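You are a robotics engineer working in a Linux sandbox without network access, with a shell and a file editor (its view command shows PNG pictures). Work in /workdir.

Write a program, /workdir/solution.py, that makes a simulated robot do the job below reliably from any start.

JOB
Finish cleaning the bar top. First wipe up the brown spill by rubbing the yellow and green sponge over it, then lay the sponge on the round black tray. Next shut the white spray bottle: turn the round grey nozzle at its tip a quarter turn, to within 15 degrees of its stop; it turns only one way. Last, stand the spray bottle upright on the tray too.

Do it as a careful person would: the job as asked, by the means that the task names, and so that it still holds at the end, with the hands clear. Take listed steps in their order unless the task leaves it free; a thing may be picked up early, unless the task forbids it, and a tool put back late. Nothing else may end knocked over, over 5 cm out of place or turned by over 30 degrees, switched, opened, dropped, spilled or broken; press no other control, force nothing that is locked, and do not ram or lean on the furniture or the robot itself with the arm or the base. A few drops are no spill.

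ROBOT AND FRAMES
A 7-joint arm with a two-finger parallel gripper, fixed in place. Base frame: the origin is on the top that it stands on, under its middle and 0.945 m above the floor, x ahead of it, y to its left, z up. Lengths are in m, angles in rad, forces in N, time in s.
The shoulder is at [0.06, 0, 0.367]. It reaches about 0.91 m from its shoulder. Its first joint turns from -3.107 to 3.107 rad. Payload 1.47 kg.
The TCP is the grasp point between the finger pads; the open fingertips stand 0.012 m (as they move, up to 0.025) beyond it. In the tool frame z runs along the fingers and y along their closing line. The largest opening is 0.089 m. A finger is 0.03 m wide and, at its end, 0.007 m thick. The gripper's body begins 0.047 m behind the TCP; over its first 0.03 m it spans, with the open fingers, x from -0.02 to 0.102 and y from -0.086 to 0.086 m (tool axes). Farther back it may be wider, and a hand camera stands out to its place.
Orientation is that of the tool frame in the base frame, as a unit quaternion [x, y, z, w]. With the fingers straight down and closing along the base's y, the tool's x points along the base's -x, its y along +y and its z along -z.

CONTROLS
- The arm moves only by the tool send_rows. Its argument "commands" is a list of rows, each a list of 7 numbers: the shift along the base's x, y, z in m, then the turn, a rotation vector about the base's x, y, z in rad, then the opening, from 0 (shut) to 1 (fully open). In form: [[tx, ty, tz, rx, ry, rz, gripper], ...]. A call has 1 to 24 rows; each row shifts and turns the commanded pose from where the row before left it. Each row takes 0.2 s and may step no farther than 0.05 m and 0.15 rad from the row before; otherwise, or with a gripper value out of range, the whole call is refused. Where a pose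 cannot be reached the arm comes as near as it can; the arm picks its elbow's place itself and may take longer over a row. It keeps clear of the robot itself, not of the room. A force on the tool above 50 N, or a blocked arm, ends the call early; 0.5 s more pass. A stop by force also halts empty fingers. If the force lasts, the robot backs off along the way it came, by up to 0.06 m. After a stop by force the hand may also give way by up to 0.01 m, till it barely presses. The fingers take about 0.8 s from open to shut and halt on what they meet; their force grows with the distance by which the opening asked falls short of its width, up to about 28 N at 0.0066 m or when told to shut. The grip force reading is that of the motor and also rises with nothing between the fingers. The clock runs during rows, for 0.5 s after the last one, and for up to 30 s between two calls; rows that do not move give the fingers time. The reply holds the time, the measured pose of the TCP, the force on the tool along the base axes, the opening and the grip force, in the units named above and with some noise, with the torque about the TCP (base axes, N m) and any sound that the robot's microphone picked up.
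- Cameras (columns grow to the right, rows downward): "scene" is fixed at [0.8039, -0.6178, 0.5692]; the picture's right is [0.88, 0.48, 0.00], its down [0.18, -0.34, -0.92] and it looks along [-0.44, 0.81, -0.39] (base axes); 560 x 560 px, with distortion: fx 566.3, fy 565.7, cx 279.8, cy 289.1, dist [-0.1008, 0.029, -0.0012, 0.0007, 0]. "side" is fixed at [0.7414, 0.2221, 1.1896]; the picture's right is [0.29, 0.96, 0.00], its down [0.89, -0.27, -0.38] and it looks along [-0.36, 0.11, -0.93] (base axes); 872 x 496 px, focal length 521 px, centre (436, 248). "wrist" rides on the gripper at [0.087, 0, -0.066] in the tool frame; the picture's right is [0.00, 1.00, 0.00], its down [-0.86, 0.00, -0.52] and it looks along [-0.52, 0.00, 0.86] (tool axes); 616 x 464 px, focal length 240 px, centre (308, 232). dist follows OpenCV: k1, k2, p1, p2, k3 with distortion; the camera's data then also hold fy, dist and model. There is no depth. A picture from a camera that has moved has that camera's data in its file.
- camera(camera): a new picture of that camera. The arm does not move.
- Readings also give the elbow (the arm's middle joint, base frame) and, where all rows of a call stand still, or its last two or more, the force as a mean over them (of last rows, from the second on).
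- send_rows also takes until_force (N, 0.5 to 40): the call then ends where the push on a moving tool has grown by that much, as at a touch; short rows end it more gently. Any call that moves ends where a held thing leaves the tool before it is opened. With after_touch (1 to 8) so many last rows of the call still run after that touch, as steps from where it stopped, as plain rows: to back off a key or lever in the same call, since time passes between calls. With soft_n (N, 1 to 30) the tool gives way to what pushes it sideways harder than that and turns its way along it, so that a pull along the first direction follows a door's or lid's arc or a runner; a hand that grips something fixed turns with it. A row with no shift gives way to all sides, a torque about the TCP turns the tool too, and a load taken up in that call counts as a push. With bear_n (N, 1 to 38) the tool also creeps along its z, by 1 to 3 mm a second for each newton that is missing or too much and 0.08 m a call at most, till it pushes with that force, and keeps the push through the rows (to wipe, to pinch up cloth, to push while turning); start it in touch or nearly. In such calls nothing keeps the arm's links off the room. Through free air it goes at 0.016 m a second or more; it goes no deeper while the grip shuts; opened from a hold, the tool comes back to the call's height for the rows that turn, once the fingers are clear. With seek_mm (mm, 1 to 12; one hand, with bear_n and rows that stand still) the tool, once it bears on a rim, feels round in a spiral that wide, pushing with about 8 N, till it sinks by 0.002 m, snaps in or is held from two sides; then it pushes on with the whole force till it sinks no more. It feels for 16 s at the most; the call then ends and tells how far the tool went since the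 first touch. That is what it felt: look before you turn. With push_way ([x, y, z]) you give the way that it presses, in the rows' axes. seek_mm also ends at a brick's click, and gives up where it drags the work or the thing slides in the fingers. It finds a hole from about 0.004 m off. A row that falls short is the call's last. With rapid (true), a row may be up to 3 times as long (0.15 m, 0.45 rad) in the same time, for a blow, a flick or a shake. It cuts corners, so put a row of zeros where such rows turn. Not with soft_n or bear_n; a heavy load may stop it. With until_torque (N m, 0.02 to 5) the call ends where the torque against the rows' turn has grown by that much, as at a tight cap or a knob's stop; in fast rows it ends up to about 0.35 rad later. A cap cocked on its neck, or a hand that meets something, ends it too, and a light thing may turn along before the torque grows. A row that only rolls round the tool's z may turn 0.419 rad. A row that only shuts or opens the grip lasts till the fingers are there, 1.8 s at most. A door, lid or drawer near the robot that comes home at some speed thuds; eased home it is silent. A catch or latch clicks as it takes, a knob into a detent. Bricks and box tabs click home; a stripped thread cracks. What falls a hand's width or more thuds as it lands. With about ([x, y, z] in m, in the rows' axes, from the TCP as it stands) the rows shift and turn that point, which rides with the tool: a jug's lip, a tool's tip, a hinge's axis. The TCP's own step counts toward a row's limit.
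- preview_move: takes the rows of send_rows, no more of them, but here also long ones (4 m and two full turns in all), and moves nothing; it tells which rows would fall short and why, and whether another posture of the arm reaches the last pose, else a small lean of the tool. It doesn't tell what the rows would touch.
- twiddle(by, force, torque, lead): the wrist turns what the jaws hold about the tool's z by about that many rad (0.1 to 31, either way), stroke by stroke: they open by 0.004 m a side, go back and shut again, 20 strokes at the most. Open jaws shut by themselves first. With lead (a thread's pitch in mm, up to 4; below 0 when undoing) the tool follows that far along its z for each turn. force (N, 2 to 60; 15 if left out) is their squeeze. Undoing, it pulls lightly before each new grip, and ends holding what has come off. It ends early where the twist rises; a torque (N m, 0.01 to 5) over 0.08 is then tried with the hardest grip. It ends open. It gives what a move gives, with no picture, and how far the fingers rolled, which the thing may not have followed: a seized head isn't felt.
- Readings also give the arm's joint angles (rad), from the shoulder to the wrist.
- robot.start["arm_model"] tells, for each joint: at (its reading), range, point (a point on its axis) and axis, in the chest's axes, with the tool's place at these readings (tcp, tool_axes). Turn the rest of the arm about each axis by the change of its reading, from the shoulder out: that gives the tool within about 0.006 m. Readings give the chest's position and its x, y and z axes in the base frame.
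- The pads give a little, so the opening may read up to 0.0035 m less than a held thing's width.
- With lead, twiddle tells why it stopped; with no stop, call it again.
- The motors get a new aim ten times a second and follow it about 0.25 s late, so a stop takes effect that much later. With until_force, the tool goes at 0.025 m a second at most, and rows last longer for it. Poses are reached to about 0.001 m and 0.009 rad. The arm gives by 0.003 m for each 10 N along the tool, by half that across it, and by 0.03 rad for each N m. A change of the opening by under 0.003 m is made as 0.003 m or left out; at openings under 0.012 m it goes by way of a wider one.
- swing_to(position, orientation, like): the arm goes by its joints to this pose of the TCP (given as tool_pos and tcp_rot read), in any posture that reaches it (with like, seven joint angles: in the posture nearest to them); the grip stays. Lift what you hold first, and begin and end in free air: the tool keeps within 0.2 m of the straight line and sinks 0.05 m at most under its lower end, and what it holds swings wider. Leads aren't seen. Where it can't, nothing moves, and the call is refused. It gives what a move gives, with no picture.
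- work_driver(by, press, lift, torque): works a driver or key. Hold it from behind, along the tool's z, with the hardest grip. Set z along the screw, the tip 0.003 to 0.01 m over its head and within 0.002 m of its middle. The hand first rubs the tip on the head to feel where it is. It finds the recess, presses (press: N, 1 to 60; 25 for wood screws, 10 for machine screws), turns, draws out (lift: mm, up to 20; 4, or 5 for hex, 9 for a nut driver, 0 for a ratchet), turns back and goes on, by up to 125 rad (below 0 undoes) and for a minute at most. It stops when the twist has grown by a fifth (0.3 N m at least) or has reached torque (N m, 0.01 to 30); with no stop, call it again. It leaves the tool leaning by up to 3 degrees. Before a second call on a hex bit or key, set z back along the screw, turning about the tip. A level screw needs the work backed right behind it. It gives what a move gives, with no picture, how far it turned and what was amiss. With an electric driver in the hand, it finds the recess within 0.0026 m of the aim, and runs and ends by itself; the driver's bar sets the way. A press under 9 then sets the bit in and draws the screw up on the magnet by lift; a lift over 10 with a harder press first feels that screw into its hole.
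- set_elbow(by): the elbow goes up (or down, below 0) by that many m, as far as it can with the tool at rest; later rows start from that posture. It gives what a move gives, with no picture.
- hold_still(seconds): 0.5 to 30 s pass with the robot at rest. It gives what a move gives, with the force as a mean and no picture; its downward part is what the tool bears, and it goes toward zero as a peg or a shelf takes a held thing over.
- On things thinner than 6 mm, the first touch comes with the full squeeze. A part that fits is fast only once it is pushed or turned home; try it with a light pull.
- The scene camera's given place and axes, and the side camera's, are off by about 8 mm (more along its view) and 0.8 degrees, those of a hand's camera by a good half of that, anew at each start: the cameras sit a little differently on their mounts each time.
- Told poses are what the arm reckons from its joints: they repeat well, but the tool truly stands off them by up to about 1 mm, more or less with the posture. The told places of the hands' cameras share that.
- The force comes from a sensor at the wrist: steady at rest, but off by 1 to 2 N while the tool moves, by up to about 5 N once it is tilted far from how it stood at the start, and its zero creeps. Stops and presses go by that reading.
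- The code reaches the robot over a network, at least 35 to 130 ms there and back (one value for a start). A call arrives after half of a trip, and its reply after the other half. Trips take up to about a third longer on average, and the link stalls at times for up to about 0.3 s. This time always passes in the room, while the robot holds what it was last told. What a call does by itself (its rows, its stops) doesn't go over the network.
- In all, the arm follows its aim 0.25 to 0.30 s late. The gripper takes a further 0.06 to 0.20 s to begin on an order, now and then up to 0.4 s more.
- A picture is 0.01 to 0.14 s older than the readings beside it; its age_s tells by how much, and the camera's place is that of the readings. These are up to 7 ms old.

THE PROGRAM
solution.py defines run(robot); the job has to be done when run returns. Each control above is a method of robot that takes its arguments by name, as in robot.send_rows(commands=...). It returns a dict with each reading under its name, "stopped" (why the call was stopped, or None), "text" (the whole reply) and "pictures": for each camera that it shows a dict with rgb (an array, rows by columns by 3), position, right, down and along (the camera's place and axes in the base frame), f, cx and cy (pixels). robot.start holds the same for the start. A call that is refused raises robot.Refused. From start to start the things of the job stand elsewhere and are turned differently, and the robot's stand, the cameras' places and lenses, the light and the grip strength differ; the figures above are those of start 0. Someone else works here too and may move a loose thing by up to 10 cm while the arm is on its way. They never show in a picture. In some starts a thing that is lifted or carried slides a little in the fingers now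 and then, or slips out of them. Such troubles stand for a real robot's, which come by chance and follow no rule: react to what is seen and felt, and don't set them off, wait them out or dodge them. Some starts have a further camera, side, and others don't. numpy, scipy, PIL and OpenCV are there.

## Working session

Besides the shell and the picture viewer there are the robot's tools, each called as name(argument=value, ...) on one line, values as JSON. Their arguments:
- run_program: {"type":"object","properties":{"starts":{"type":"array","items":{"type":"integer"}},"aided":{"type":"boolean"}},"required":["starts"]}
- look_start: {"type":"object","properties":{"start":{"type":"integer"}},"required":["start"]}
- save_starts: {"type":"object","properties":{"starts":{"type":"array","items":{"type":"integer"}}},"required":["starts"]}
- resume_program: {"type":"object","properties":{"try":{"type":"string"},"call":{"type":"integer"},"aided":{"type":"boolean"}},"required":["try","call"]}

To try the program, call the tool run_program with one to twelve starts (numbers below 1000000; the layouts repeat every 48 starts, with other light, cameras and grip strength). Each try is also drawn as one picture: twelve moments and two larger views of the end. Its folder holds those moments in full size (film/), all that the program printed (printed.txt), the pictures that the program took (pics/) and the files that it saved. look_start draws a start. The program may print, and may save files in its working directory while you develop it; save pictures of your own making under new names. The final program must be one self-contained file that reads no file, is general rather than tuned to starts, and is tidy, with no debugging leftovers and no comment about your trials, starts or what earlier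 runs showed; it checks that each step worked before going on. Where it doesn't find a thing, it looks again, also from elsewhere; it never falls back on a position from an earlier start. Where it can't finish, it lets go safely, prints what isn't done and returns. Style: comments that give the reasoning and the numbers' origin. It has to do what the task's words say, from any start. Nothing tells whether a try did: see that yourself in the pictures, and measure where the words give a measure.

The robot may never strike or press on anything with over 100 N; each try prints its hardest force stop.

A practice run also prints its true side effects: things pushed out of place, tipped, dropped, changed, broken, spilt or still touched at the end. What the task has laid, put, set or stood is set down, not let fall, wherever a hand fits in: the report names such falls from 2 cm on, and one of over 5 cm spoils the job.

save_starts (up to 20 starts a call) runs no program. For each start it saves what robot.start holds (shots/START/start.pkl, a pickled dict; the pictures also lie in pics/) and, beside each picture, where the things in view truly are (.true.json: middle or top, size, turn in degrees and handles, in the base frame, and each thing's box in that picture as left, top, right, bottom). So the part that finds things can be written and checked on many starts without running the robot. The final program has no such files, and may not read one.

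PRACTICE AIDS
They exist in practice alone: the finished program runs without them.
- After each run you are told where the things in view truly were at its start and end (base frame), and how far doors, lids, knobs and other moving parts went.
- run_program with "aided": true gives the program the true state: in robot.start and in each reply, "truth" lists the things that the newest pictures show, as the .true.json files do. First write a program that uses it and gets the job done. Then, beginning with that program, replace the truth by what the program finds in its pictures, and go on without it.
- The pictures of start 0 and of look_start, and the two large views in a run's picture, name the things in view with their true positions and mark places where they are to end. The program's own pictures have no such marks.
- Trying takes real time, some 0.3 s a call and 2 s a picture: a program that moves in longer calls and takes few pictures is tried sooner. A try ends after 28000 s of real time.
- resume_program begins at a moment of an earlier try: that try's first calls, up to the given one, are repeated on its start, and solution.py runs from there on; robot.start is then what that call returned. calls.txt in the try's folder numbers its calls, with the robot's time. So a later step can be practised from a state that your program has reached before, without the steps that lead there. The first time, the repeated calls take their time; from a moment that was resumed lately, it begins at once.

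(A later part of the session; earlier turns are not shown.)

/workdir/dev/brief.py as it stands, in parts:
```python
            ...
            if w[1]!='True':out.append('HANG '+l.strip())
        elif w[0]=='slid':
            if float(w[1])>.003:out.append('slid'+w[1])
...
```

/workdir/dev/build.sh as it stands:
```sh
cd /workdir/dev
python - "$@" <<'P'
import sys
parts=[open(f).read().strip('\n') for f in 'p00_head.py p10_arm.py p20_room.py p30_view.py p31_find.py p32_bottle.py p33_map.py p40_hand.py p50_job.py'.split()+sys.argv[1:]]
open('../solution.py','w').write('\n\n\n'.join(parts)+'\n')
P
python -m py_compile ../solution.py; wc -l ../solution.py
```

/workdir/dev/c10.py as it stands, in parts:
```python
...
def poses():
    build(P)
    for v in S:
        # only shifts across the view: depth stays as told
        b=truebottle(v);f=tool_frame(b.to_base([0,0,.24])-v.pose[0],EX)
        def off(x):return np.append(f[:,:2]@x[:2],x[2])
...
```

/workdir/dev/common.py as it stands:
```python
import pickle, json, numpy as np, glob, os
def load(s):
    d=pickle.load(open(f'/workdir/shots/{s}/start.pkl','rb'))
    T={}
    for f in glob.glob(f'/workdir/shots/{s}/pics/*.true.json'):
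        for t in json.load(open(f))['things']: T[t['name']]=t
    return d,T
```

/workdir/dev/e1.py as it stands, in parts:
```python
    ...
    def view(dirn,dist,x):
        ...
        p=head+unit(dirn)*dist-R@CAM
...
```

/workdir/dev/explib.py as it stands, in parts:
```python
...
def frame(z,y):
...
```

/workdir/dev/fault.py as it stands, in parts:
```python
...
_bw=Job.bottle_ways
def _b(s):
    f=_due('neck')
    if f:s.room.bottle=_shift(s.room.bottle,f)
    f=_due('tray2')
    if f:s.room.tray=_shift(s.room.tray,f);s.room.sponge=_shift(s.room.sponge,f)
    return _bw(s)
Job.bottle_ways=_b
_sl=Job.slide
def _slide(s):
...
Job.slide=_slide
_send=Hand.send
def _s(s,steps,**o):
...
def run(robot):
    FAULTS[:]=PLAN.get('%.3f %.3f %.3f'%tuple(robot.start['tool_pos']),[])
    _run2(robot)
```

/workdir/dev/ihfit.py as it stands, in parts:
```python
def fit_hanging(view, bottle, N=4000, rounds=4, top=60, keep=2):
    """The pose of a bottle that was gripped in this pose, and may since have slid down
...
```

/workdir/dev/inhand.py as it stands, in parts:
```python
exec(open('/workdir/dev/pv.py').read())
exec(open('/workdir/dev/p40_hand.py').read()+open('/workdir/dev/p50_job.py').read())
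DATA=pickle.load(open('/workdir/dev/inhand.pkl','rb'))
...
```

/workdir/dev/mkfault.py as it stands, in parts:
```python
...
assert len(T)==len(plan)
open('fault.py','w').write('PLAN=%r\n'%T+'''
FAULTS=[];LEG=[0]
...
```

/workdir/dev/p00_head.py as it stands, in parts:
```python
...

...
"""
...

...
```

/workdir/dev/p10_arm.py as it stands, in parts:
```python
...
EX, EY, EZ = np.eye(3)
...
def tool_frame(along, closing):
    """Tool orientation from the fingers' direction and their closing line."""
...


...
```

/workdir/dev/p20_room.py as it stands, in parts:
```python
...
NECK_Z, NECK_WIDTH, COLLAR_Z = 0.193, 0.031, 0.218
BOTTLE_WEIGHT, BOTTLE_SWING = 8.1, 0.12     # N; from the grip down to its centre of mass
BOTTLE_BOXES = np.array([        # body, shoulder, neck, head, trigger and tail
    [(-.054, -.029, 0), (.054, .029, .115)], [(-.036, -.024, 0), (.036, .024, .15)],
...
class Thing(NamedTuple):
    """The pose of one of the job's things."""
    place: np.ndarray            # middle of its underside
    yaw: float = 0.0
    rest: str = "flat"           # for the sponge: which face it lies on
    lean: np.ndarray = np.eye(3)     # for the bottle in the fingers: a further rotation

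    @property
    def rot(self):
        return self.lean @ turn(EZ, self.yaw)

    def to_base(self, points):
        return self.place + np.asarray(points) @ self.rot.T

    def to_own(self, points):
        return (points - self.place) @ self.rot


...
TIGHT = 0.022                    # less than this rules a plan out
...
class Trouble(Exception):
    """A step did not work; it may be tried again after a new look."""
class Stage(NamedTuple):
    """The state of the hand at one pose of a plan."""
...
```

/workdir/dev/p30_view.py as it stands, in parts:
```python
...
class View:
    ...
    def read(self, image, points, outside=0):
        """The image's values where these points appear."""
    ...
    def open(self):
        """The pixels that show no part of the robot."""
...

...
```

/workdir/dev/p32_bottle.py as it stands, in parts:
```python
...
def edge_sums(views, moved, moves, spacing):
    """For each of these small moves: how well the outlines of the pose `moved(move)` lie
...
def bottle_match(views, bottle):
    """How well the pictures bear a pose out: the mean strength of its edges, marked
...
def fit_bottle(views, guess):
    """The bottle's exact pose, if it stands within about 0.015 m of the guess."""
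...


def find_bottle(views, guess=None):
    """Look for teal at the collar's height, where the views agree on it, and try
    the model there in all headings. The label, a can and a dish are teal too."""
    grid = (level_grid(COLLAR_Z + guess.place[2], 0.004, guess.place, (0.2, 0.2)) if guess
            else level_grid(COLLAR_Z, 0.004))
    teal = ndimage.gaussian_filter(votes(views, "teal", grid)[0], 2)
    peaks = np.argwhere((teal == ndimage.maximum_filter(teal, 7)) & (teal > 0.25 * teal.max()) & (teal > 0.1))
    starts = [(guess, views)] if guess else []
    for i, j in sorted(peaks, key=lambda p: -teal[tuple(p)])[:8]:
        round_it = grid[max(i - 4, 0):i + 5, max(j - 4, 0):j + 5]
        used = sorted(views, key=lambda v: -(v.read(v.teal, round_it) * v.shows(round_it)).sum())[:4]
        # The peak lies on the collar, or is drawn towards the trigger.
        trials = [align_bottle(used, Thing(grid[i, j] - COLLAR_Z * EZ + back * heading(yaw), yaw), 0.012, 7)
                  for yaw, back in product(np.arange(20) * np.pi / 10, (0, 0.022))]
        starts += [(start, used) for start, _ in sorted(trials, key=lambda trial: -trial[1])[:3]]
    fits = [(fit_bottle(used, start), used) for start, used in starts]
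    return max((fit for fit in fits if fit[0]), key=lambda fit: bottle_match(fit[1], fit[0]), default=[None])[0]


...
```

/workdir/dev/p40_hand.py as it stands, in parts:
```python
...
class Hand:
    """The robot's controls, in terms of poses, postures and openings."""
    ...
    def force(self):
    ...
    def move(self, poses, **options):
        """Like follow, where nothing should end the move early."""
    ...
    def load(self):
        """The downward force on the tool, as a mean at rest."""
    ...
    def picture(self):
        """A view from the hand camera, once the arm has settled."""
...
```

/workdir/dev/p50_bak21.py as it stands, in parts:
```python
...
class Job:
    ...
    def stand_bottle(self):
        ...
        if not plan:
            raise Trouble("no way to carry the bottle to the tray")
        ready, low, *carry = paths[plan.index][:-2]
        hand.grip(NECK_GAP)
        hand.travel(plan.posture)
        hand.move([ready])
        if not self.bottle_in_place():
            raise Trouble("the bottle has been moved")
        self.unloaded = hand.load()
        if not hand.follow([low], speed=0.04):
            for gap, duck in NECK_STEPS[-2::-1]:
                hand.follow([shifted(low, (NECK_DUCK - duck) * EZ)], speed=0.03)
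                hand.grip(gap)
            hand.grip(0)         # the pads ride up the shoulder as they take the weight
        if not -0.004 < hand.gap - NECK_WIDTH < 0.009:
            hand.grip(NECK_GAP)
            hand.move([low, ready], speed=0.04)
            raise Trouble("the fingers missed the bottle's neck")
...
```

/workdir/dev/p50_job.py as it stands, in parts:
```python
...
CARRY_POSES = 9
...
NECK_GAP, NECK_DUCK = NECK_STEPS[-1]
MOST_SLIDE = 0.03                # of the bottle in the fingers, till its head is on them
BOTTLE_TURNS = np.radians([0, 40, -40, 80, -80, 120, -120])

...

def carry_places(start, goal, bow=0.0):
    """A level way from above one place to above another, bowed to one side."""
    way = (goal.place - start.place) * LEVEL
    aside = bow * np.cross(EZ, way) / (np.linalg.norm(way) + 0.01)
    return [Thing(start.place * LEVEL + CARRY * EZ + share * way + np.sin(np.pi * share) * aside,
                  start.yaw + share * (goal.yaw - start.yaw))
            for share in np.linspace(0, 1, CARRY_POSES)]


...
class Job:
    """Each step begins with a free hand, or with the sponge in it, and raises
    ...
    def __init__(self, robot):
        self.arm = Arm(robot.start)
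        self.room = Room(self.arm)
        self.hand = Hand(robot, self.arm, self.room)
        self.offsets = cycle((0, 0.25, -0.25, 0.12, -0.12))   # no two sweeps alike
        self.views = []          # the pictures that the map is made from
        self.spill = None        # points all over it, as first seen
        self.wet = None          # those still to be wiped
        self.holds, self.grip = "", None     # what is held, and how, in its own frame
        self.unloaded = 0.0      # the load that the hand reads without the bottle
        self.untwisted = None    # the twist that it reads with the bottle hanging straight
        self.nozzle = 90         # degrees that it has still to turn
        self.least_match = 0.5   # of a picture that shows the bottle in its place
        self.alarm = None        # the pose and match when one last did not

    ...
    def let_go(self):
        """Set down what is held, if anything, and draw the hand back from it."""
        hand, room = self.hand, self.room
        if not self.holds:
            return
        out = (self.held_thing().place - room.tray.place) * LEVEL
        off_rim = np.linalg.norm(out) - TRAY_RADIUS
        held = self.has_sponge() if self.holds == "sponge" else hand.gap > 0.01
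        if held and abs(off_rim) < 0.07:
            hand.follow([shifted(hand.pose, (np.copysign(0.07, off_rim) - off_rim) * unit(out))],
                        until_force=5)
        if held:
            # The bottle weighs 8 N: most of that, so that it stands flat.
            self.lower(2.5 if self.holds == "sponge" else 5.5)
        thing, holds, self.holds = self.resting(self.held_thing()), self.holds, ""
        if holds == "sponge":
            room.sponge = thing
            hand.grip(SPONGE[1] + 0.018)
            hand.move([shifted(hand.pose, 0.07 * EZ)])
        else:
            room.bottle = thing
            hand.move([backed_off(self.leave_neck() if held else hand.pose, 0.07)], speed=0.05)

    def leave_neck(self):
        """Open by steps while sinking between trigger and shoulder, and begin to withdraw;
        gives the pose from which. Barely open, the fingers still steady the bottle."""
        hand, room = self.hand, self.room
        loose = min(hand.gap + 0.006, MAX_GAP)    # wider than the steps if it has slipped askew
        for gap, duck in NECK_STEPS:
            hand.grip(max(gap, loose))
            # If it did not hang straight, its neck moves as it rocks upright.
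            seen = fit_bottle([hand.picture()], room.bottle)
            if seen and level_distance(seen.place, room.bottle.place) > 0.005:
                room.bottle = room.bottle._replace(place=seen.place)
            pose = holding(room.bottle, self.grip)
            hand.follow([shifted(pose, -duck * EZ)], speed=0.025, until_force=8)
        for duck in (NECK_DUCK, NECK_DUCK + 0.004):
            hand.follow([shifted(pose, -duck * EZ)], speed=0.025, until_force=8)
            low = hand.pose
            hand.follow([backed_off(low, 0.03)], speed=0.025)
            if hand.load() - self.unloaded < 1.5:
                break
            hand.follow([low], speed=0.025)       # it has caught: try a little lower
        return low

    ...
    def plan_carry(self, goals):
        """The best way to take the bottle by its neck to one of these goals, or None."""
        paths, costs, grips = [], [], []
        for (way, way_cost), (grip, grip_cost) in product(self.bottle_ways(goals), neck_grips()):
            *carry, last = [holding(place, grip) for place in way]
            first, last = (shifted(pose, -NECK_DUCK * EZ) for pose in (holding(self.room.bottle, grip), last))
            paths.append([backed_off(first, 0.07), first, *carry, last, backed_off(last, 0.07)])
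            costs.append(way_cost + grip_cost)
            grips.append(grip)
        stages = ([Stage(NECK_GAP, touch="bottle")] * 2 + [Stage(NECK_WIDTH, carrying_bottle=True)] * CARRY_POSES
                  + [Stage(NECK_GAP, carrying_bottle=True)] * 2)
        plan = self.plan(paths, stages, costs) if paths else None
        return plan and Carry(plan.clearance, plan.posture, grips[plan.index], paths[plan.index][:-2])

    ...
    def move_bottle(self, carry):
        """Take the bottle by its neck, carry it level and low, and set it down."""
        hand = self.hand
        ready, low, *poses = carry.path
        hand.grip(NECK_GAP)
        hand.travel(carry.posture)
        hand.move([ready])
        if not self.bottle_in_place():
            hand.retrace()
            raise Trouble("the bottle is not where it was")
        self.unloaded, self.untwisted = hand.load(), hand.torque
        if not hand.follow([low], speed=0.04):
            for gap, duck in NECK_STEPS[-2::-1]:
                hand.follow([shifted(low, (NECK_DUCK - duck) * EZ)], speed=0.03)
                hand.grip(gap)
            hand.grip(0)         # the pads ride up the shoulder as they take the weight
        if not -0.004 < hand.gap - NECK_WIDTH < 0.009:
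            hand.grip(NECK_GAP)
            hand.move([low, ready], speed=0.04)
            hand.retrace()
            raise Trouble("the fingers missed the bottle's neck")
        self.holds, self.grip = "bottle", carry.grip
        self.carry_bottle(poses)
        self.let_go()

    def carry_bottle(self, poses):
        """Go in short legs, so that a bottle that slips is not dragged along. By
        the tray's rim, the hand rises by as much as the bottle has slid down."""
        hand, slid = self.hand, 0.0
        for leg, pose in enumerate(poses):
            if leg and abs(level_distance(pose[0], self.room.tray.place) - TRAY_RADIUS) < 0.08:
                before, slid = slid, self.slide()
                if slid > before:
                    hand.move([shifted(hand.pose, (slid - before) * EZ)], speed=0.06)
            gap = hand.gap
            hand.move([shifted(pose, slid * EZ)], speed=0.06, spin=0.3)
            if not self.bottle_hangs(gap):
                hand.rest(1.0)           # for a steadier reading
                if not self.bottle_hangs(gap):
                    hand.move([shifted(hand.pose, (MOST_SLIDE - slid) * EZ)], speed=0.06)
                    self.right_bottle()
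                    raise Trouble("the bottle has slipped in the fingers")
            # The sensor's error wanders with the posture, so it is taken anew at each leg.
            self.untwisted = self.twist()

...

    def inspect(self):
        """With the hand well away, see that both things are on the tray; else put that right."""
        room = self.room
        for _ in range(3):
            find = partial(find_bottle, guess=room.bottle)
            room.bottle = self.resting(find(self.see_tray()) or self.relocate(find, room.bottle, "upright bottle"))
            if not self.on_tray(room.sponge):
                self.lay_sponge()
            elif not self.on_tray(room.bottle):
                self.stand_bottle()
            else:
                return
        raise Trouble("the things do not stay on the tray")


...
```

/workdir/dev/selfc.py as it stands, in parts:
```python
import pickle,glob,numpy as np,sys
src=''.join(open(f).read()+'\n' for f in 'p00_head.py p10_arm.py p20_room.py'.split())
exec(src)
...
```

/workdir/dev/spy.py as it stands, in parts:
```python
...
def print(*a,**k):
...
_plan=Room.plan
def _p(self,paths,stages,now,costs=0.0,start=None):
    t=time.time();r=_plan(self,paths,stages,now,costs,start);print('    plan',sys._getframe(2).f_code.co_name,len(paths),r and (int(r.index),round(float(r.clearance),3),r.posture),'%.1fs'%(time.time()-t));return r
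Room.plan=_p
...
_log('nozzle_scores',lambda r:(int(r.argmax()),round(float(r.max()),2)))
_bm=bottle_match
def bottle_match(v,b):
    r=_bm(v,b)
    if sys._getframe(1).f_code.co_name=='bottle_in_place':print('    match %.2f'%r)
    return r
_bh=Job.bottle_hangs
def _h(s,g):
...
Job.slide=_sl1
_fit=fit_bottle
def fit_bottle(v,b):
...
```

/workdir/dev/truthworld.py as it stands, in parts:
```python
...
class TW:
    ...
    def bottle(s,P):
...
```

```bash
cd /workdir/dev; for d in 024_start238 024_start239 022_start1004 022_start1017; do echo == $d; cat ../runs/$d/printed.txt | head -8; grep -n "hangs\|slid\|TRUTH\|FAULT" ../runs/$d/spy.txt | tail -25 | cut -c1-200; done; OMP_NUM_THREADS=1 python - <<'P'
import pickle,collections
D=pickle.load(open('inhand.pkl','rb'))
c=collections.defaultdict(list)
for o in D:c[o['run']].append((o['e']['who'][:5],o['T'].get('spray bottle',{}).get('tilt'),o['e']['gap']))
for k,v in c.items():print(k,[ (t,g) for w,t,g in v if w!='leave'])
P
```

```text
== 024_start238
stand_bottle: the bottle has slipped in the fingers
The spill is wiped up, the nozzle is shut, and sponge and bottle are on the tray.
END rss 517 peak 556
189:    hangs True lean [ 0.     0.103 -0.019] load 9.0 None
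190:168 slide<carry_bottle<stand_bottle hold_still t 271.4 [0.4194, 0.1888, 0.2351] F [-1.5, -1.4, -7.2] M [0.2, 0.04, 0.25] gap 0.0308 27.4   
191:169 slide<carry_bottle<stand_bottle PIC 34 rss 458 peak 483
192:    slid 0.000
194:    hangs True lean [-0.     0.155  0.006] load 8.4 None
195:171 slide<carry_bottle<stand_bottle hold_still t 274.5 [0.4572, 0.1944, 0.2349] F [-0.9, -1.6, -7.1] M [0.2, 0.06, 0.18] gap 0.0308 28.0   
196:172 slide<carry_bottle<stand_bottle PIC 35 rss 458 peak 483
197:    slid 0.000
199:    hangs False lean [ 0.     0.264 -0.007] load 9.6 None
201:    hangs False lean [ 0.     0.244 -0.001] load 9.5 None
276:    hangs True lean [ 0.     0.121 -0.012] load 8.7 None
277:241 slide<carry_bottle<stand_bottle hold_still t 376.2 [0.5352, 0.173, 0.2356] F [-0.7, -1.6, -7.6] M [0.12, 0.06, 0.18] gap 0.0312 27.8   
278:242 slide<carry_bottle<stand_bottle PIC 48 rss 518 peak 556
279:    slid 0.000
281:    hangs True lean [0.    0.027 0.003] load 8.0 None
282:244 slide<carry_bottle<stand_bottle hold_still t 378.5 [0.5409, 0.1782, 0.2354] F [-1.1, -1.7, -7.0] M [0.2, 0.08, 0.24] gap 0.0312 27.9   
283:245 slide<carry_bottle<stand_bottle PIC 49 rss 518 peak 556
284:    slid 0.000
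286:    hangs True lean [ 0.     0.07  -0.002] load 8.3 None
288:    hangs True lean [0.    0.115 0.002] load 8.6 None
290:    hangs True lean [0.    0.028 0.002] load 8.1 None
292:    hangs True lean [0.    0.004 0.   ] load 7.9 None
294:    hangs True lean [ 0.     0.037 -0.001] load 8.0 None
296:    hangs True lean [ 0.     0.037 -0.002] load 8.1 None
298:    hangs True lean [0.    0.05  0.005] load 8.2 None
== 024_start239
stand_bottle: the bottle has slipped in the fingers
The spill is wiped up, the nozzle is shut, and sponge and bottle are on the tray.
END rss 504 peak 544
278:245 slide<carry_bottle<stand_bottle hold_still t 383.1 [0.3944, 0.3182, 0.2346] F [-0.8, -5.6, -8.1] M [-0.07, 0.01, 0.36] gap 0.0311 27.9   
279:246 slide<carry_bottle<stand_bottle PIC 45 rss 505 peak 544
280:    slid 0.000
282:    hangs True lean [ 0.    -0.088 -0.018] load 7.4 None
283:248 slide<carry_bottle<stand_bottle hold_still t 385.8 [0.4162, 0.2985, 0.2349] F [-0.8, -5.5, -7.9] M [-0.09, 0.03, 0.42] gap 0.0311 27.8   
284:249 slide<carry_bottle<stand_bottle PIC 46 rss 505 peak 544
285:    slid 0.000
287:    hangs True lean [ 0.    -0.085 -0.011] load 7.3 None
288:251 slide<carry_bottle<stand_bottle hold_still t 388.4 [0.4384, 0.2784, 0.2353] F [-0.7, -5.8, -8.0] M [-0.07, 0.03, 0.52] gap 0.0311 28.1   
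289:252 slide<carry_bottle<stand_bottle PIC 47 rss 505 peak 544
290:    slid 0.000
292:    hangs True lean [-0.    -0.077 -0.011] load 7.4 None
293:254 slide<carry_bottle<stand_bottle hold_still t 391.2 [0.4599, 0.2599, 0.2349] F [-0.7, -5.9, -8.1] M [-0.06, 0.03, 0.6] gap 0.0311 28.1   
294:255 slide<carry_bottle<stand_bottle PIC 48 rss 505 peak 544
295:    slid 0.000
297:    hangs True lean [ 0.    -0.082  0.002] load 7.4 None
298:257 slide<carry_bottle<stand_bottle hold_still t 393.8 [0.4814, 0.24, 0.2348] F [-0.8, -5.9, -7.9] M [-0.06, 0.06, 0.62] gap 0.0311 27.7   
299:258 slide<carry_bottle<stand_bottle PIC 49 rss 505 peak 544
300:    slid 0.000
302:    hangs True lean [-0.    -0.104 -0.002] load 7.3 None
303:260 slide<carry_bottle<stand_bottle hold_still t 396.4 [0.5043, 0.2207, 0.2348] F [-0.8, -5.8, -7.7] M [-0.09, 0.1, 0.66] gap 0.0311 27.5   
304:261 slide<carry_bottle<stand_bottle PIC 50 rss 505 peak 544
305:    slid 0.000
307:    hangs True lean [ 0.001 -0.109  0.016] load 7.3 None
309:    hangs True lean [-0.    -0.109 -0.017] load 7.2 None
== 022_start1004
FAULT ('loose', 3, 0.085)
stand_bottle: the bottle has slipped in the fingers
      TRUTH LOOSE spray bottle [0.36, 0.185, 0.138] -> [0.367, 0.192, 0.137] 7
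The spill is wiped up, the nozzle is shut, and sponge and bottle are on the tray.
END rss 503 peak 547
329:    slide 0.0 true [0.451, 0.198, 0.179] [0.45  0.213 0.042]
330:      TRUTH moved spray bottle [0.451, 0.198, 0.179] -> [0.477, 0.197, 0.179] 1
332:    hangs True lean [-0.    -0.027  0.002] load 8.5 1
333:    hangs True lean [-0.    -0.027  0.002] load 8.5 1
334:244 slide<carry_bottle<stand_bottle hold_still t 375.2 [0.4704, 0.2216, 0.2354] F [-2.2, -0.7, -7.6] M [0.25, 0.09, 0.36] gap 0.0307 27.0   ['stops so far: 1, the hardest at 50 N']
335:245 slide<carry_bottle<stand_bottle PIC 48 rss 505 peak 547
336:    slid 0.000
337:    slide 0.0 true [0.477, 0.197, 0.179] [0.474 0.211 0.042]
338:      TRUTH moved spray bottle [0.477, 0.197, 0.179] -> [0.503, 0.196, 0.179] 1
340:    hangs True lean [ 0.    -0.008  0.008] load 8.5 1
341:    hangs True lean [ 0.    -0.008  0.008] load 8.5 1
342:247 slide<carry_bottle<stand_bottle hold_still t 377.9 [0.4948, 0.22, 0.2349] F [-2.3, -1.0, -7.5] M [0.23, 0.11, 0.38] gap 0.0307 26.5   ['stops so far: 1, the hardest at 50 N']
343:248 slide<carry_bottle<stand_bottle PIC 49 rss 505 peak 547
344:    slid 0.000
345:    slide 0.0 true [0.503, 0.196, 0.179] [0.499 0.21  0.042]
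346:      TRUTH moved spray bottle [0.503, 0.196, 0.179] -> [0.53, 0.195, 0.179] 0
348:    hangs True lean [-0.     0.065 -0.005] load 8.9 0
349:    hangs True lean [-0.     0.065 -0.005] load 8.9 0
350:      TRUTH moved spray bottle [0.53, 0.195, 0.179] -> [0.555, 0.194, 0.178] 0
352:    hangs True lean [ 0.     0.017 -0.004] load 8.6 0
353:    hangs True lean [ 0.     0.017 -0.004] load 8.6 0
354:      TRUTH moved spray bottle [0.555, 0.194, 0.178] -> [0.581, 0.194, 0.179] 0
356:    hangs True lean [0.    0.028 0.   ] load 9.0 0
357:    hangs True lean [0.    0.028 0.   ] load 9.0 0
359:      TRUTH moved spray bottle [0.581, 0.194, 0.18] -> [0.582, 0.194, 0.139] 0
== 022_start1017
FAULT ('nozzle', 0.03, -0.04, 0.2)
      TRUTH LOOSE spray bottle [0.601, -0.545, 0.135] -> [0.592, -0.575, 0.141] 13
      TRUTH LOOSE spray bottle [0.592, -0.575, 0.141] -> [0.597, -0.544, 0.135] 0
shut_nozzle: the hand has met something on its way
FAULT ('loose', 2, 0.04)
stand_bottle: the bottle has slipped in the fingers
      TRUTH LOOSE spray bottle [0.568, -0.234, 0.14] -> [0.556, -0.241, 0.139] 0
The spill is wiped up, the nozzle is shut, and sponge and bottle are on the tray.
400:286 slide<carry_bottle<stand_bottle PIC 56 rss 524 peak 563
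401:    slid 0.000
402:    slide 0.0 true [0.574, -0.365, 0.177] [ 0.579 -0.363  0.042]
403:      TRUTH moved spray bottle [0.574, -0.365, 0.177] -> [0.572, -0.333, 0.177] 4
405:    hangs True lean [-0.003  0.014 -0.025] load 7.6 4
406:    hangs True lean [-0.003  0.014 -0.025] load 7.6 4
407:288 slide<carry_bottle<stand_bottle hold_still t 463.6 [0.5657, -0.3295, 0.2363] F [-2.3, 0.2, -8.5] M [-0.06, -0.11, -0.04] gap 0.0308 26.3   ['stops so far: 1, the hardest at 72 N']
408:289 slide<carry_bottle<stand_bottle PIC 57 rss 524 peak 563
409:    slid 0.000
410:    slide 0.0 true [0.572, -0.333, 0.178] [ 0.577 -0.33   0.042]
411:      TRUTH moved spray bottle [0.572, -0.333, 0.178] -> [0.572, -0.299, 0.177] 4
413:    hangs True lean [-0.002  0.019 -0.022] load 7.6 4
414:    hangs True lean [-0.002  0.019 -0.022] load 7.6 4
415:291 slide<carry_bottle<stand_bottle hold_still t 466.4 [0.5644, -0.2971, 0.2356] F [-2.4, 0.3, -8.4] M [-0.05, -0.09, -0.08] gap 0.0308 26.2   ['stops so far: 1, the hardest at 72 N']
416:292 slide<carry_bottle<stand_bottle PIC 58 rss 524 peak 563
417:    slid 0.000
418:    slide 0.0 true [0.571, -0.3, 0.177] [ 0.575 -0.297  0.041]
419:      TRUTH moved spray bottle [0.571, -0.3, 0.177] -> [0.569, -0.266, 0.178] 4
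421:    hangs True lean [-0.002 -0.016 -0.015] load 7.5 4
422:    hangs True lean [-0.002 -0.016 -0.015] load 7.5 4
423:      TRUTH moved spray bottle [0.569, -0.266, 0.178] -> [0.567, -0.234, 0.178] 5
425:    hangs True lean [-0.003  0.008 -0.027] load 7.7 5
426:    hangs True lean [-0.003  0.008 -0.027] load 7.7 5
428:      TRUTH moved spray bottle [0.568, -0.234, 0.178] -> [0.568, -0.234, 0.14] 5
431:      TRUTH LOOSE spray bottle [0.568, -0.234, 0.14] -> [0.556, -0.241, 0.139] 0
021_start1011 [(3, 0.0336), (3, 0.0336), (3, 0.0336), (3, 0.0336)]
021_start1017 [(0, 0.0311), (0, 0.0308), (1, 0.0308)]
022_start1002 [(1, 0.0318), (0, 0.0311), (1, 0.0311), (1, 0.0311), (0, 0.0311), (0, 0.0311), (1, 0.0311)]
022_start1003 [(0, 0.032), (0, 0.032), (0, 0.032), (0, 0.032), (0, 0.032), (0, 0.032)]
022_start1004 [(0, 0.0307), (0, 0.0307), (0, 0.0307), (0, 0.0307), (1, 0.0307), (0, 0.0307)]
022_start1011 [(0, 0.0324), (0, 0.0324), (0, 0.0324), (0, 0.0324)]
022_start1013 [(1, 0.0312), (1, 0.0312), (1, 0.0312), (1, 0.0312), (1, 0.0312), (1, 0.0312)]
022_start1017 [(4, 0.0308), (4, 0.0308), (4, 0.0308), (4, 0.0308), (4, 0.0308)]
023_start228 [(None, 0.0312), (None, 0.0312), (None, 0.0312), (None, 0.0312), (None, 0.0312)]
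023_start229 [(None, 0.0312), (None, 0.0312), (None, 0.0312), (None, 0.0312)]
023_start230 [(None, 0.0307), (None, 0.0307), (None, 0.0307), (None, 0.0307), (None, 0.0307)]
023_start231 [(None, 0.0311), (None, 0.0308), (None, 0.0308), (None, 0.0308)]
023_start232 [(None, 0.032), (None, 0.032), (None, 0.032), (None, 0.032), (None, 0.032)]
023_start233 [(None, 0.0308), (None, 0.0308), (None, 0.0308), (None, 0.0308), (None, 0.0308)]
024_start234 [(None, 0.0312), (None, 0.0312), (None, 0.0312)]
024_start235 [(None, 0.0312), (None, 0.0312), (None, 0.0312), (None, 0.0312)]
024_start236 [(None, 0.0309), (None, 0.0309), (None, 0.0309), (None, 0.0309), (None, 0.0309)]
024_start237 [(None, 0.0312), (None, 0.0312), (None, 0.0312), (None, 0.0312), (None, 0.0312)]
024_start238 [(None, 0.0308), (None, 0.0308), (None, 0.0308), (None, 0.0308), (None, 0.0312), (None, 0.0312)]
024_start239 [(None, 0.0318), (None, 0.0311), (None, 0.0311), (None, 0.0311), (None, 0.0311), (None, 0.0311), (None, 0.0311)]
025_start1002 [(1, 0.0311), (1, 0.0311), (1, 0.0311), (0, 0.0311), (0, 0.0311)]
025_start1003 [(0, 0.0312), (0, 0.0312), (0, 0.0312), (0, 0.0312), (0, 0.0312)]
025_start1011 [(1, 0.0329), (1, 0.0329), (1, 0.0329), (1, 0.0329)]
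025_start238 [(1, 0.0308), (0, 0.0304), (0, 0.0304), (0, 0.0304)]
025_start239 [(6, 0.0315), (6, 0.0315), (6, 0.0315), (5, 0.0315)]
028_start1011 [(0, 0.0313), (0, 0.0313), (0, 0.0313), (0, 0.0313)]
028_start1013 [(1, 0.0312), (1, 0.0312), (1, 0.0312), (1, 0.0312)]
028_start211 [(2, 0.0344), (2, 0.0344), (2, 0.034), (2, 0.034), (2, 0.034)]
028_start229 [(3, 0.0307), (3, 0.0307), (3, 0.0307), (3, 0.0307)]
028_start232 [(1, 0.032), (0, 0.032), (0, 0.032), (0, 0.032), (1, 0.032)]
028_start239 [(0, 0.0318), (0, 0.0318), (1, 0.0318), (0, 0.0318)]
032_start16 [(0, 0.0313), (0, 0.0313), (0, 0.0313), (0, 0.0313)]
032_start211 [(1, 0.0312), (1, 0.0312), (1, 0.0312), (1, 0.0312), (1, 0.0312)]
032_start239 [(3, 0.0308), (3, 0.0308), (3, 0.0308), (3, 0.0308), (3, 0.0308)]
032_start452656 [(0, 0.0312), (0, 0.0312), (0, 0.0312), (0, 0.0312), (0, 0.0312)]
034_start475775 [(1, 0.0307), (1, 0.0307), (1, 0.0307), (1, 0.0307), (1, 0.0307)]
033_start475775 [(8, 0.0339), (None, 0.0339), (None, 0.0339), (9, 0.0339)]
```

```bash
cd /workdir/dev; python - <<'P'
import re
def sub(f,a,b):
    s=open(f).read();assert s.count(a)==1,(f,a,s.count(a));open(f,'w').write(s.replace(a,b))
sub('p32_bottle.py','''def find_bottle(views, guess=None):''','''def fit_hanging(view, bottle):
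    """The likeliest pose of a bottle that was gripped in this pose, and may since have
    slid down and swung askew. Six unknowns are too many for a grid, so from each
    of several slides, samples are drawn round the best of the last ones."""
    random, pivot = np.random.default_rng(0), bottle.to_base(NECK_Z * EZ)
    axes = tool_frame(bottle.rot[:, 2], view.tool[1][:, 1])

    def posed(by):
        """Shifted, and turned about the grip by so much at 0.06 m from it."""
        spin = Rotation.from_rotvec(axes @ by[3:] / 0.06).as_matrix()
        return bottle._replace(place=pivot + spin @ (bottle.place - pivot + axes @ by[:3]), lean=spin @ bottle.lean)

    def refined(slide):
        # The pads leave it little play along their closing line.
        mean, spread = np.array([0, 0, -slide, 0, 0, 0]), np.diag([0.003, 0.001, 0.003, 0.005, 0.005, 0.004]) ** 2
        for _ in range(4):
            moves = random.multivariate_normal(np.zeros(6), spread, 4000)
            best = moves[np.argsort(-edge_sums([view], lambda by: posed(mean + by), moves, 0.1))[:60]]
            mean, spread = mean + best.mean(0), 1.5 * np.cov(best.T)
        return posed(mean)

    return max(map(refined, np.linspace(0, MOST_SLIDE, 5)), key=partial(bottle_match, [view]))


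def find_bottle(views, guess=None):''')
sub('p20_room.py','''BOTTLE_WEIGHT, BOTTLE_SWING = 8.1, 0.12     # N; from the grip down to its centre of mass
''','''MOST_SLIDE = 0.03                # of the neck in the fingers, till the head is on them
BOTTLE_WEIGHT = 8.1              # N, by the wrist's sensor
''')
sub('p50_job.py','''MOST_SLIDE = 0.03                # of the bottle in the fingers, till its head is on them
''','')
sub('p40_hand.py','''    @property
    def torque(self):
        """In the tool's frame, in which the sensor's error stays the same."""
        return self.reading["wrist_torque"] @ self.pose[1]

''','')
sub('p50_job.py','''        self.unloaded = 0.0      # the load that the hand reads without the bottle
        self.untwisted = None    # the twist that it reads with the bottle hanging straight
''','')
sub('p50_job.py','''        self.unloaded, self.untwisted = hand.load(), hand.torque
''','''        unloaded = hand.load()
''')
sub('p50_job.py','''        self.carry_bottle(poses)
''','''        self.carry_bottle(poses, unloaded)
''')
s=open('p50_job.py').read()
i=s.index('    def carry_bottle(');j=s.index('    def inspect(')
s=s[:i]+'''    def carry_bottle(self, poses, unloaded):
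        """Go in short legs, so that a bottle that slips is not dragged along, and make
        up for each slip: too low, it would strike the rim; set down askew, it could fall."""
        hand, slip = self.hand, np.zeros(4)
        for leg, pose in enumerate(poses):
            for _ in range(3):
                hand.move([made_up(pose, slip)], speed=0.06, spin=0.3)
                seen = self.see_slip(slip, poses[leg:])
                # The pictures tell the slide to 0.001 m, and the swing to about 0.03 rad.
                if abs(seen[0] - slip[0]) < 0.004 and np.linalg.norm(seen[1:] - slip[1:]) < 0.045:
                    break
                slip = seen
            if hand.load() - unloaded < BOTTLE_WEIGHT / 2:
                raise Trouble("the bottle has slipped out of the fingers")

    def see_slip(self, last, poses):
        """How far the held bottle has slid down, and the turn of the tool that rights it,
        or as much of that as the picture bears out and these poses have room for."""
        view, (tcp, own) = self.hand.picture(), self.grip
        pos, rot = view.tool
        lean = made_up(view.tool, -last)[1] @ own.T
        seen = fit_hanging(view, Thing(pos - lean @ tcp, lean=lean))
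        slide, swing = max(0, seen.to_own(pos)[2] - tcp[2]), np.cross(seen.rot[:, 2] @ rot, own[2])
        for share in (1, 0.5) if bottle_match([view], seen) > 0.48 else ():
            slip = np.append(slide, share * swing)
            plan = self.plan([[made_up(pose, slip) for pose in poses]], [CARRYING] * len(poses), from_here=True)
            if plan and plan.clearance > TIGHT:
                return slip
        return np.append(slide, last[1:])

'''+s[j:]
open('p50_job.py','w').write(s)
sub('p50_job.py','''def carry_places(''','''def made_up(pose, slip):
    """The pose raised and turned for a slip: a height, then a rotation vector in the tool frame."""
    return pose[0] + slip[0] * EZ, pose[1] @ Rotation.from_rotvec(slip[1:]).as_matrix()


def carry_places(''')
sub('p50_job.py','''[Stage(NECK_WIDTH, carrying_bottle=True)] * CARRY_POSES
                  + [Stage(NECK_GAP, carrying_bottle=True)] * 2)''','''[CARRYING] * CARRY_POSES
                  + [CARRYING._replace(gap=NECK_GAP)] * 2)''')
sub('p50_job.py','''BOTTLE_TURNS = ''','''CARRYING = Stage(NECK_WIDTH, carrying_bottle=True)
BOTTLE_TURNS = ''')
sub('p50_job.py','''        hand, room = self.hand, self.room
        loose = min(''','''        hand, room, loads = self.hand, self.room, []
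        loose = min(''')
sub('p50_job.py','''            seen = fit_bottle([hand.picture()], room.bottle)
''','''            seen = fit_bottle([hand.picture()], room.bottle)
            loads.append(-hand.force[2])          # the sensor's zero in this posture
''')
sub('p50_job.py','''hand.load() - self.unloaded < 1.5''','''hand.load() - np.median(loads) < 1.5''')
P
grep -n "unloaded\|untwisted\|BOTTLE_SWING\|\.torque" p00* p10_arm.py p20_room.py p3[0-3]_[vfbm][io]*.py p33_map.py p40_hand.py p50_job.py; grep -n "stages = (\[Stage(NECK_GAP" -A2 p50_job.py
```

```text
p50_job.py:756:        unloaded = hand.load()
p50_job.py:768:        self.carry_bottle(poses, unloaded)
p50_job.py:771:    def carry_bottle(self, poses, unloaded):
p50_job.py:783:            if hand.load() - unloaded < BOTTLE_WEIGHT / 2:
706:        stages = ([Stage(NECK_GAP, touch="bottle")] * 2 + [CARRYING] * CARRY_POSES
707-                  + [CARRYING._replace(gap=NECK_GAP)] * 2)
708-        plan = self.plan(paths, stages, costs) if paths else None
```

```bash
cd /workdir/dev; python - <<'P'
def sub(f,a,b):
    s=open(f).read();assert s.count(a)==1,(f,a,s.count(a));open(f,'w').write(s.replace(a,b))
sub('p50_job.py','if hand.load() - unloaded < BOTTLE_WEIGHT / 2:','if -hand.force[2] - unloaded < BOTTLE_WEIGHT / 2:')
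sub('p50_job.py','slide, swing = max(0, seen','slide, swing = max(last[0], seen')
s=open('spy.py').read()
i=s.index('_bh=Job.bottle_hangs');j=s.index('_fit=fit_bottle')
s=s[:i]+'''_ss=Job.see_slip
def _ss1(s,last,poses):
    r=_ss(s,last,poses);print('    slip %.1f'%(1000*r[0]),np.degrees(r[1:]).round(1),'m %.2f'%LASTM[0],'true',TRUTH.get('spray bottle',{}).get('tilt'),TRUTH.get('spray bottle',{}).get('centre'));return r
Job.see_slip=_ss1
'''+s[j:]
s=s.replace('''    if sys._getframe(1).f_code.co_name=='bottle_in_place':print''','''    LASTM[0]=r
    if sys._getframe(1).f_code.co_name=='bottle_in_place':print''').replace('_bm=bottle_match\n','_bm=bottle_match;LASTM=[0]\n')
s=s.replace("r=_plan(self,paths,stages,now,costs,start);print(","r=_plan(self,paths,stages,now,costs,start);(sys._getframe(2).f_code.co_name!='see_slip' or not r or r.clearance<.03) and print(")
open('spy.py','w').write(s)
s=open('fault.py').read()
s=s.replace('def _b(s):','def _b(s,goals):').replace('return _bw(s)','return _bw(s,goals)')
i=s.index('_sl=Job.slide');j=s.index('_send=Hand.send')
open('fault.py','w').write(s[:i]+s[j:])
s=open('brief.py').read()
s=s.replace("        elif w[0]=='slid':","""        elif w[0]=='slip':
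            v=np.array([float(x) for x in l[l.index('[')+1:l.index(']')].split()]);m=l[l.index(']'):].split()
            out.append('s%.0f/%.0f/%s'%(float(w[1]),np.linalg.norm(v),m[2][1:])+('(%s)'%m[4] if m[4]!='None' else ''))
        elif w[0]=='slid':""")
open('brief.py','w').write(s)
P
cat mkfault.py; cat peek.py; sed -n 135,190p ../runs/033_start475775/calls.txt | cut -c1-130
```

```text
import common,sys,json
plan=eval(sys.argv[1]);T={}
for n,f in plan.items():
    S,_=common.load(n);T['%.3f %.3f %.3f'%tuple(S['tool_pos'])]=f
assert len(T)==len(plan)
open('fault.py','w').write('PLAN=%r\n'%T+'''
FAULTS=[];LEG=[0]
def _due(name):
    for f in FAULTS:
        if f[0]==name:FAULTS.remove(f);builtins.print('FAULT',f);print('FAULT',f);return f
def _shift(t,f):return t._replace(place=t.place+np.array([f[1],f[2],0]),yaw=t.yaw+f[3])
def _hook(method,name,attr):
    g=getattr(Job,method)
    def h(s,*a,**k):
        f=_due(name)
        if f:setattr(s.room,attr,_shift(getattr(s.room,attr),f))
        return g(s,*a,**k)
    h.__name__=method;setattr(Job,method,h)
_hook('wipe','sponge','sponge');_hook('turn_nozzle','nozzle','bottle');_hook('lay_sponge','tray','tray');_hook('shut_nozzle','early','bottle')
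_bw=Job.bottle_ways
def _b(s):
    f=_due('neck')
    if f:s.room.bottle=_shift(s.room.bottle,f)
    f=_due('tray2')
    if f:s.room.tray=_shift(s.room.tray,f);s.room.sponge=_shift(s.room.sponge,f)
    return _bw(s)
Job.bottle_ways=_b
_sl=Job.slide
def _slide(s):
    r=_sl(s);print('    slide',r,'true',TRUTH.get('spray bottle',{}).get('centre'),s.held_thing().place);return r
Job.slide=_slide
_send=Hand.send
def _s(s,steps,**o):
    fr=sys._getframe(1);names=[]
    while fr is not None:names.append(fr.f_code.co_name);fr=fr.f_back
    j=JOB[0];name=None
    if j.holds=='sponge' and len(steps)>5:
        if 'carry_sponge' in names:name='drop_lay' if 'lay_sponge' in names else 'drop_carry'
        elif 'bear_n' in o:name='drop_wipe'
    if j.holds=='bottle' and 'carry_bottle' in names:
        LEG[0]+=1
        for f in FAULTS:
            if f[0] in ('slide','loose') and f[1]==LEG[0]:
                FAULTS.remove(f);builtins.print('FAULT',f);print('FAULT',f);keep=s.opening;z=s.pose[0][2]
                if f[0]=='slide':
                    _send(s,[[0,0,-.005,0,0,0]]*14,until_force=6);s.opening=.036;_send(s,np.zeros((2,6)))
                    _send(s,[[0,0,f[2]/4,0,0,0]]*4);s.opening=keep;_send(s,np.zeros((2,6)))
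                    _send(s,[[0,0,(z-s.pose[0][2])/4,0,0,0]]*4)
                else:
                    s.opening=f[2];_send(s,np.zeros((3,6)));s.opening=keep;_send(s,np.zeros((2,6)))
                break
    f=name and _due(name)
    if not f:return _send(s,steps,**o)
    k=max(1,int(f[1]*len(steps)));_send(s,steps[:k],**o);keep=s.opening
    s.opening=f[2];_send(s,np.zeros((2,6)))
    if len(f)>3:_send(s,[np.r_[f[3],0,0,0]]*2)
    if name=='drop_wipe':
        _send(s,[[0,0,.02,0,0,0]]*2+list(steps[k:k+6]));k+=6
    s.opening=keep;_send(s,np.zeros((2,6)))
    if name=='drop_wipe':_send(s,[[0,0,-.02,0,0,0]]*2)
    return _send(s,steps[k:],**o)
Hand.send=_s
_run2=run
def run(robot):
    FAULTS[:]=PLAN['%.3f %.3f %.3f'%tuple(robot.start['tool_pos'])]
    _run2(robot)
''')
import numpy as np
def run(robot):
    s=robot.start
    print([s.get(k) for k in ('t','tool_pos','tcp_rot','ft_force','wrist_torque','stopped','finger_gap','gripper_force')])
    r=robot.camera(camera='scene')
    print([ (t['name'][13:],t['centre'],t.get('yaw'),t.get('tilt')) for t in r.get('truth',[]) if 'spray bottle' in t['name']])
135 222.6 s camera
136 224.2 s hold_still
137 226.8 s send_rows
138 227.7 s send_rows
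139 228.9 s send_rows
140 229.9 s send_rows
141 231.3 s send_rows
142 232.7 s send_rows
143 234.1 s send_rows
144 235.6 s send_rows
145 237.0 s send_rows
146 238.4 s send_rows
147 239.5 s hold_still
148 239.5 s camera
149 240.8 s send_rows
150 242.2 s send_rows
151 243.3 s hold_still
152 243.3 s camera
153 245.2 s send_rows
154 246.6 s send_rows
155 247.7 s hold_still
156 247.7 s camera
157 249.4 s send_rows
158 250.5 s hold_still
159 250.5 s camera
160 252.2 s send_rows
161 254.4 s send_rows
162 256.0 s hold_still
163 260.0 s send_rows
164 261.6 s hold_still
165 263.6 s send_rows
166 264.6 s hold_still
167 264.7 s camera
168 266.9 s send_rows
169 268.2 s send_rows
170 269.2 s hold_still
171 269.2 s camera
172 270.6 s send_rows
173 272.2 s send_rows
174 273.2 s hold_still
175 273.3 s camera
176 274.4 s send_rows
177 275.2 s send_rows
178 277.2 s send_rows
179 278.8 s hold_still
180 280.8 s send_rows
181 281.6 s send_rows
182 283.4 s send_rows
183 284.9 s hold_still
184 286.7 s send_rows
185 288.7 s send_rows
186 290.1 s swing_to
187 291.3 s swing_to
188 292.6 s swing_to
189 294.4 s swing_to
190 296.1 s swing_to
```

```bash
cd /workdir/dev; python - <<'P'
s=open('mkfault.py').read()
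s=s.replace('def _b(s):','def _b(s,goals):').replace('return _bw(s)','return _bw(s,goals)').replace("PLAN['%.3f %.3f %.3f'%tuple(robot.start['tool_pos'])]","PLAN.get('%.3f %.3f %.3f'%tuple(robot.start['tool_pos']),[])")
i=s.index('_sl=Job.slide');j=s.index('_send=Hand.send')
open('mkfault.py','w').write(s[:i]+s[j:])
P
ls ../shots | tr '\n' ' '; head -1 fault.py; sh build.sh spy.py fault.py
```

```text
0 1 10 1000 1001 1002 1003 1004 1005 1006 1007 1008 1009 1010 1011 1012 1013 1014 1015 1016 1017 1018 1019 11 12 13 14 15 16 17 18 19 2 20 21 22 23 24 25 26 27 28 29 3 30 31 32 33 34 35 36 37 38 39 4 40 41 42 43 44 45 46 47 48 49 5 50 51 52 53 54 55 56 57 58 59 6 7 8 9 PLAN={'0.071 0.449 0.461': [('loose', 7, 0.036)], '0.442 0.160 0.451': [('loose', 4, 0.036)], '0.393 -0.153 0.445': [('slide', 3, 0.02)], '0.213 0.330 0.417': [('loose', 8, 0.038)]}
2298 ../solution.py
```

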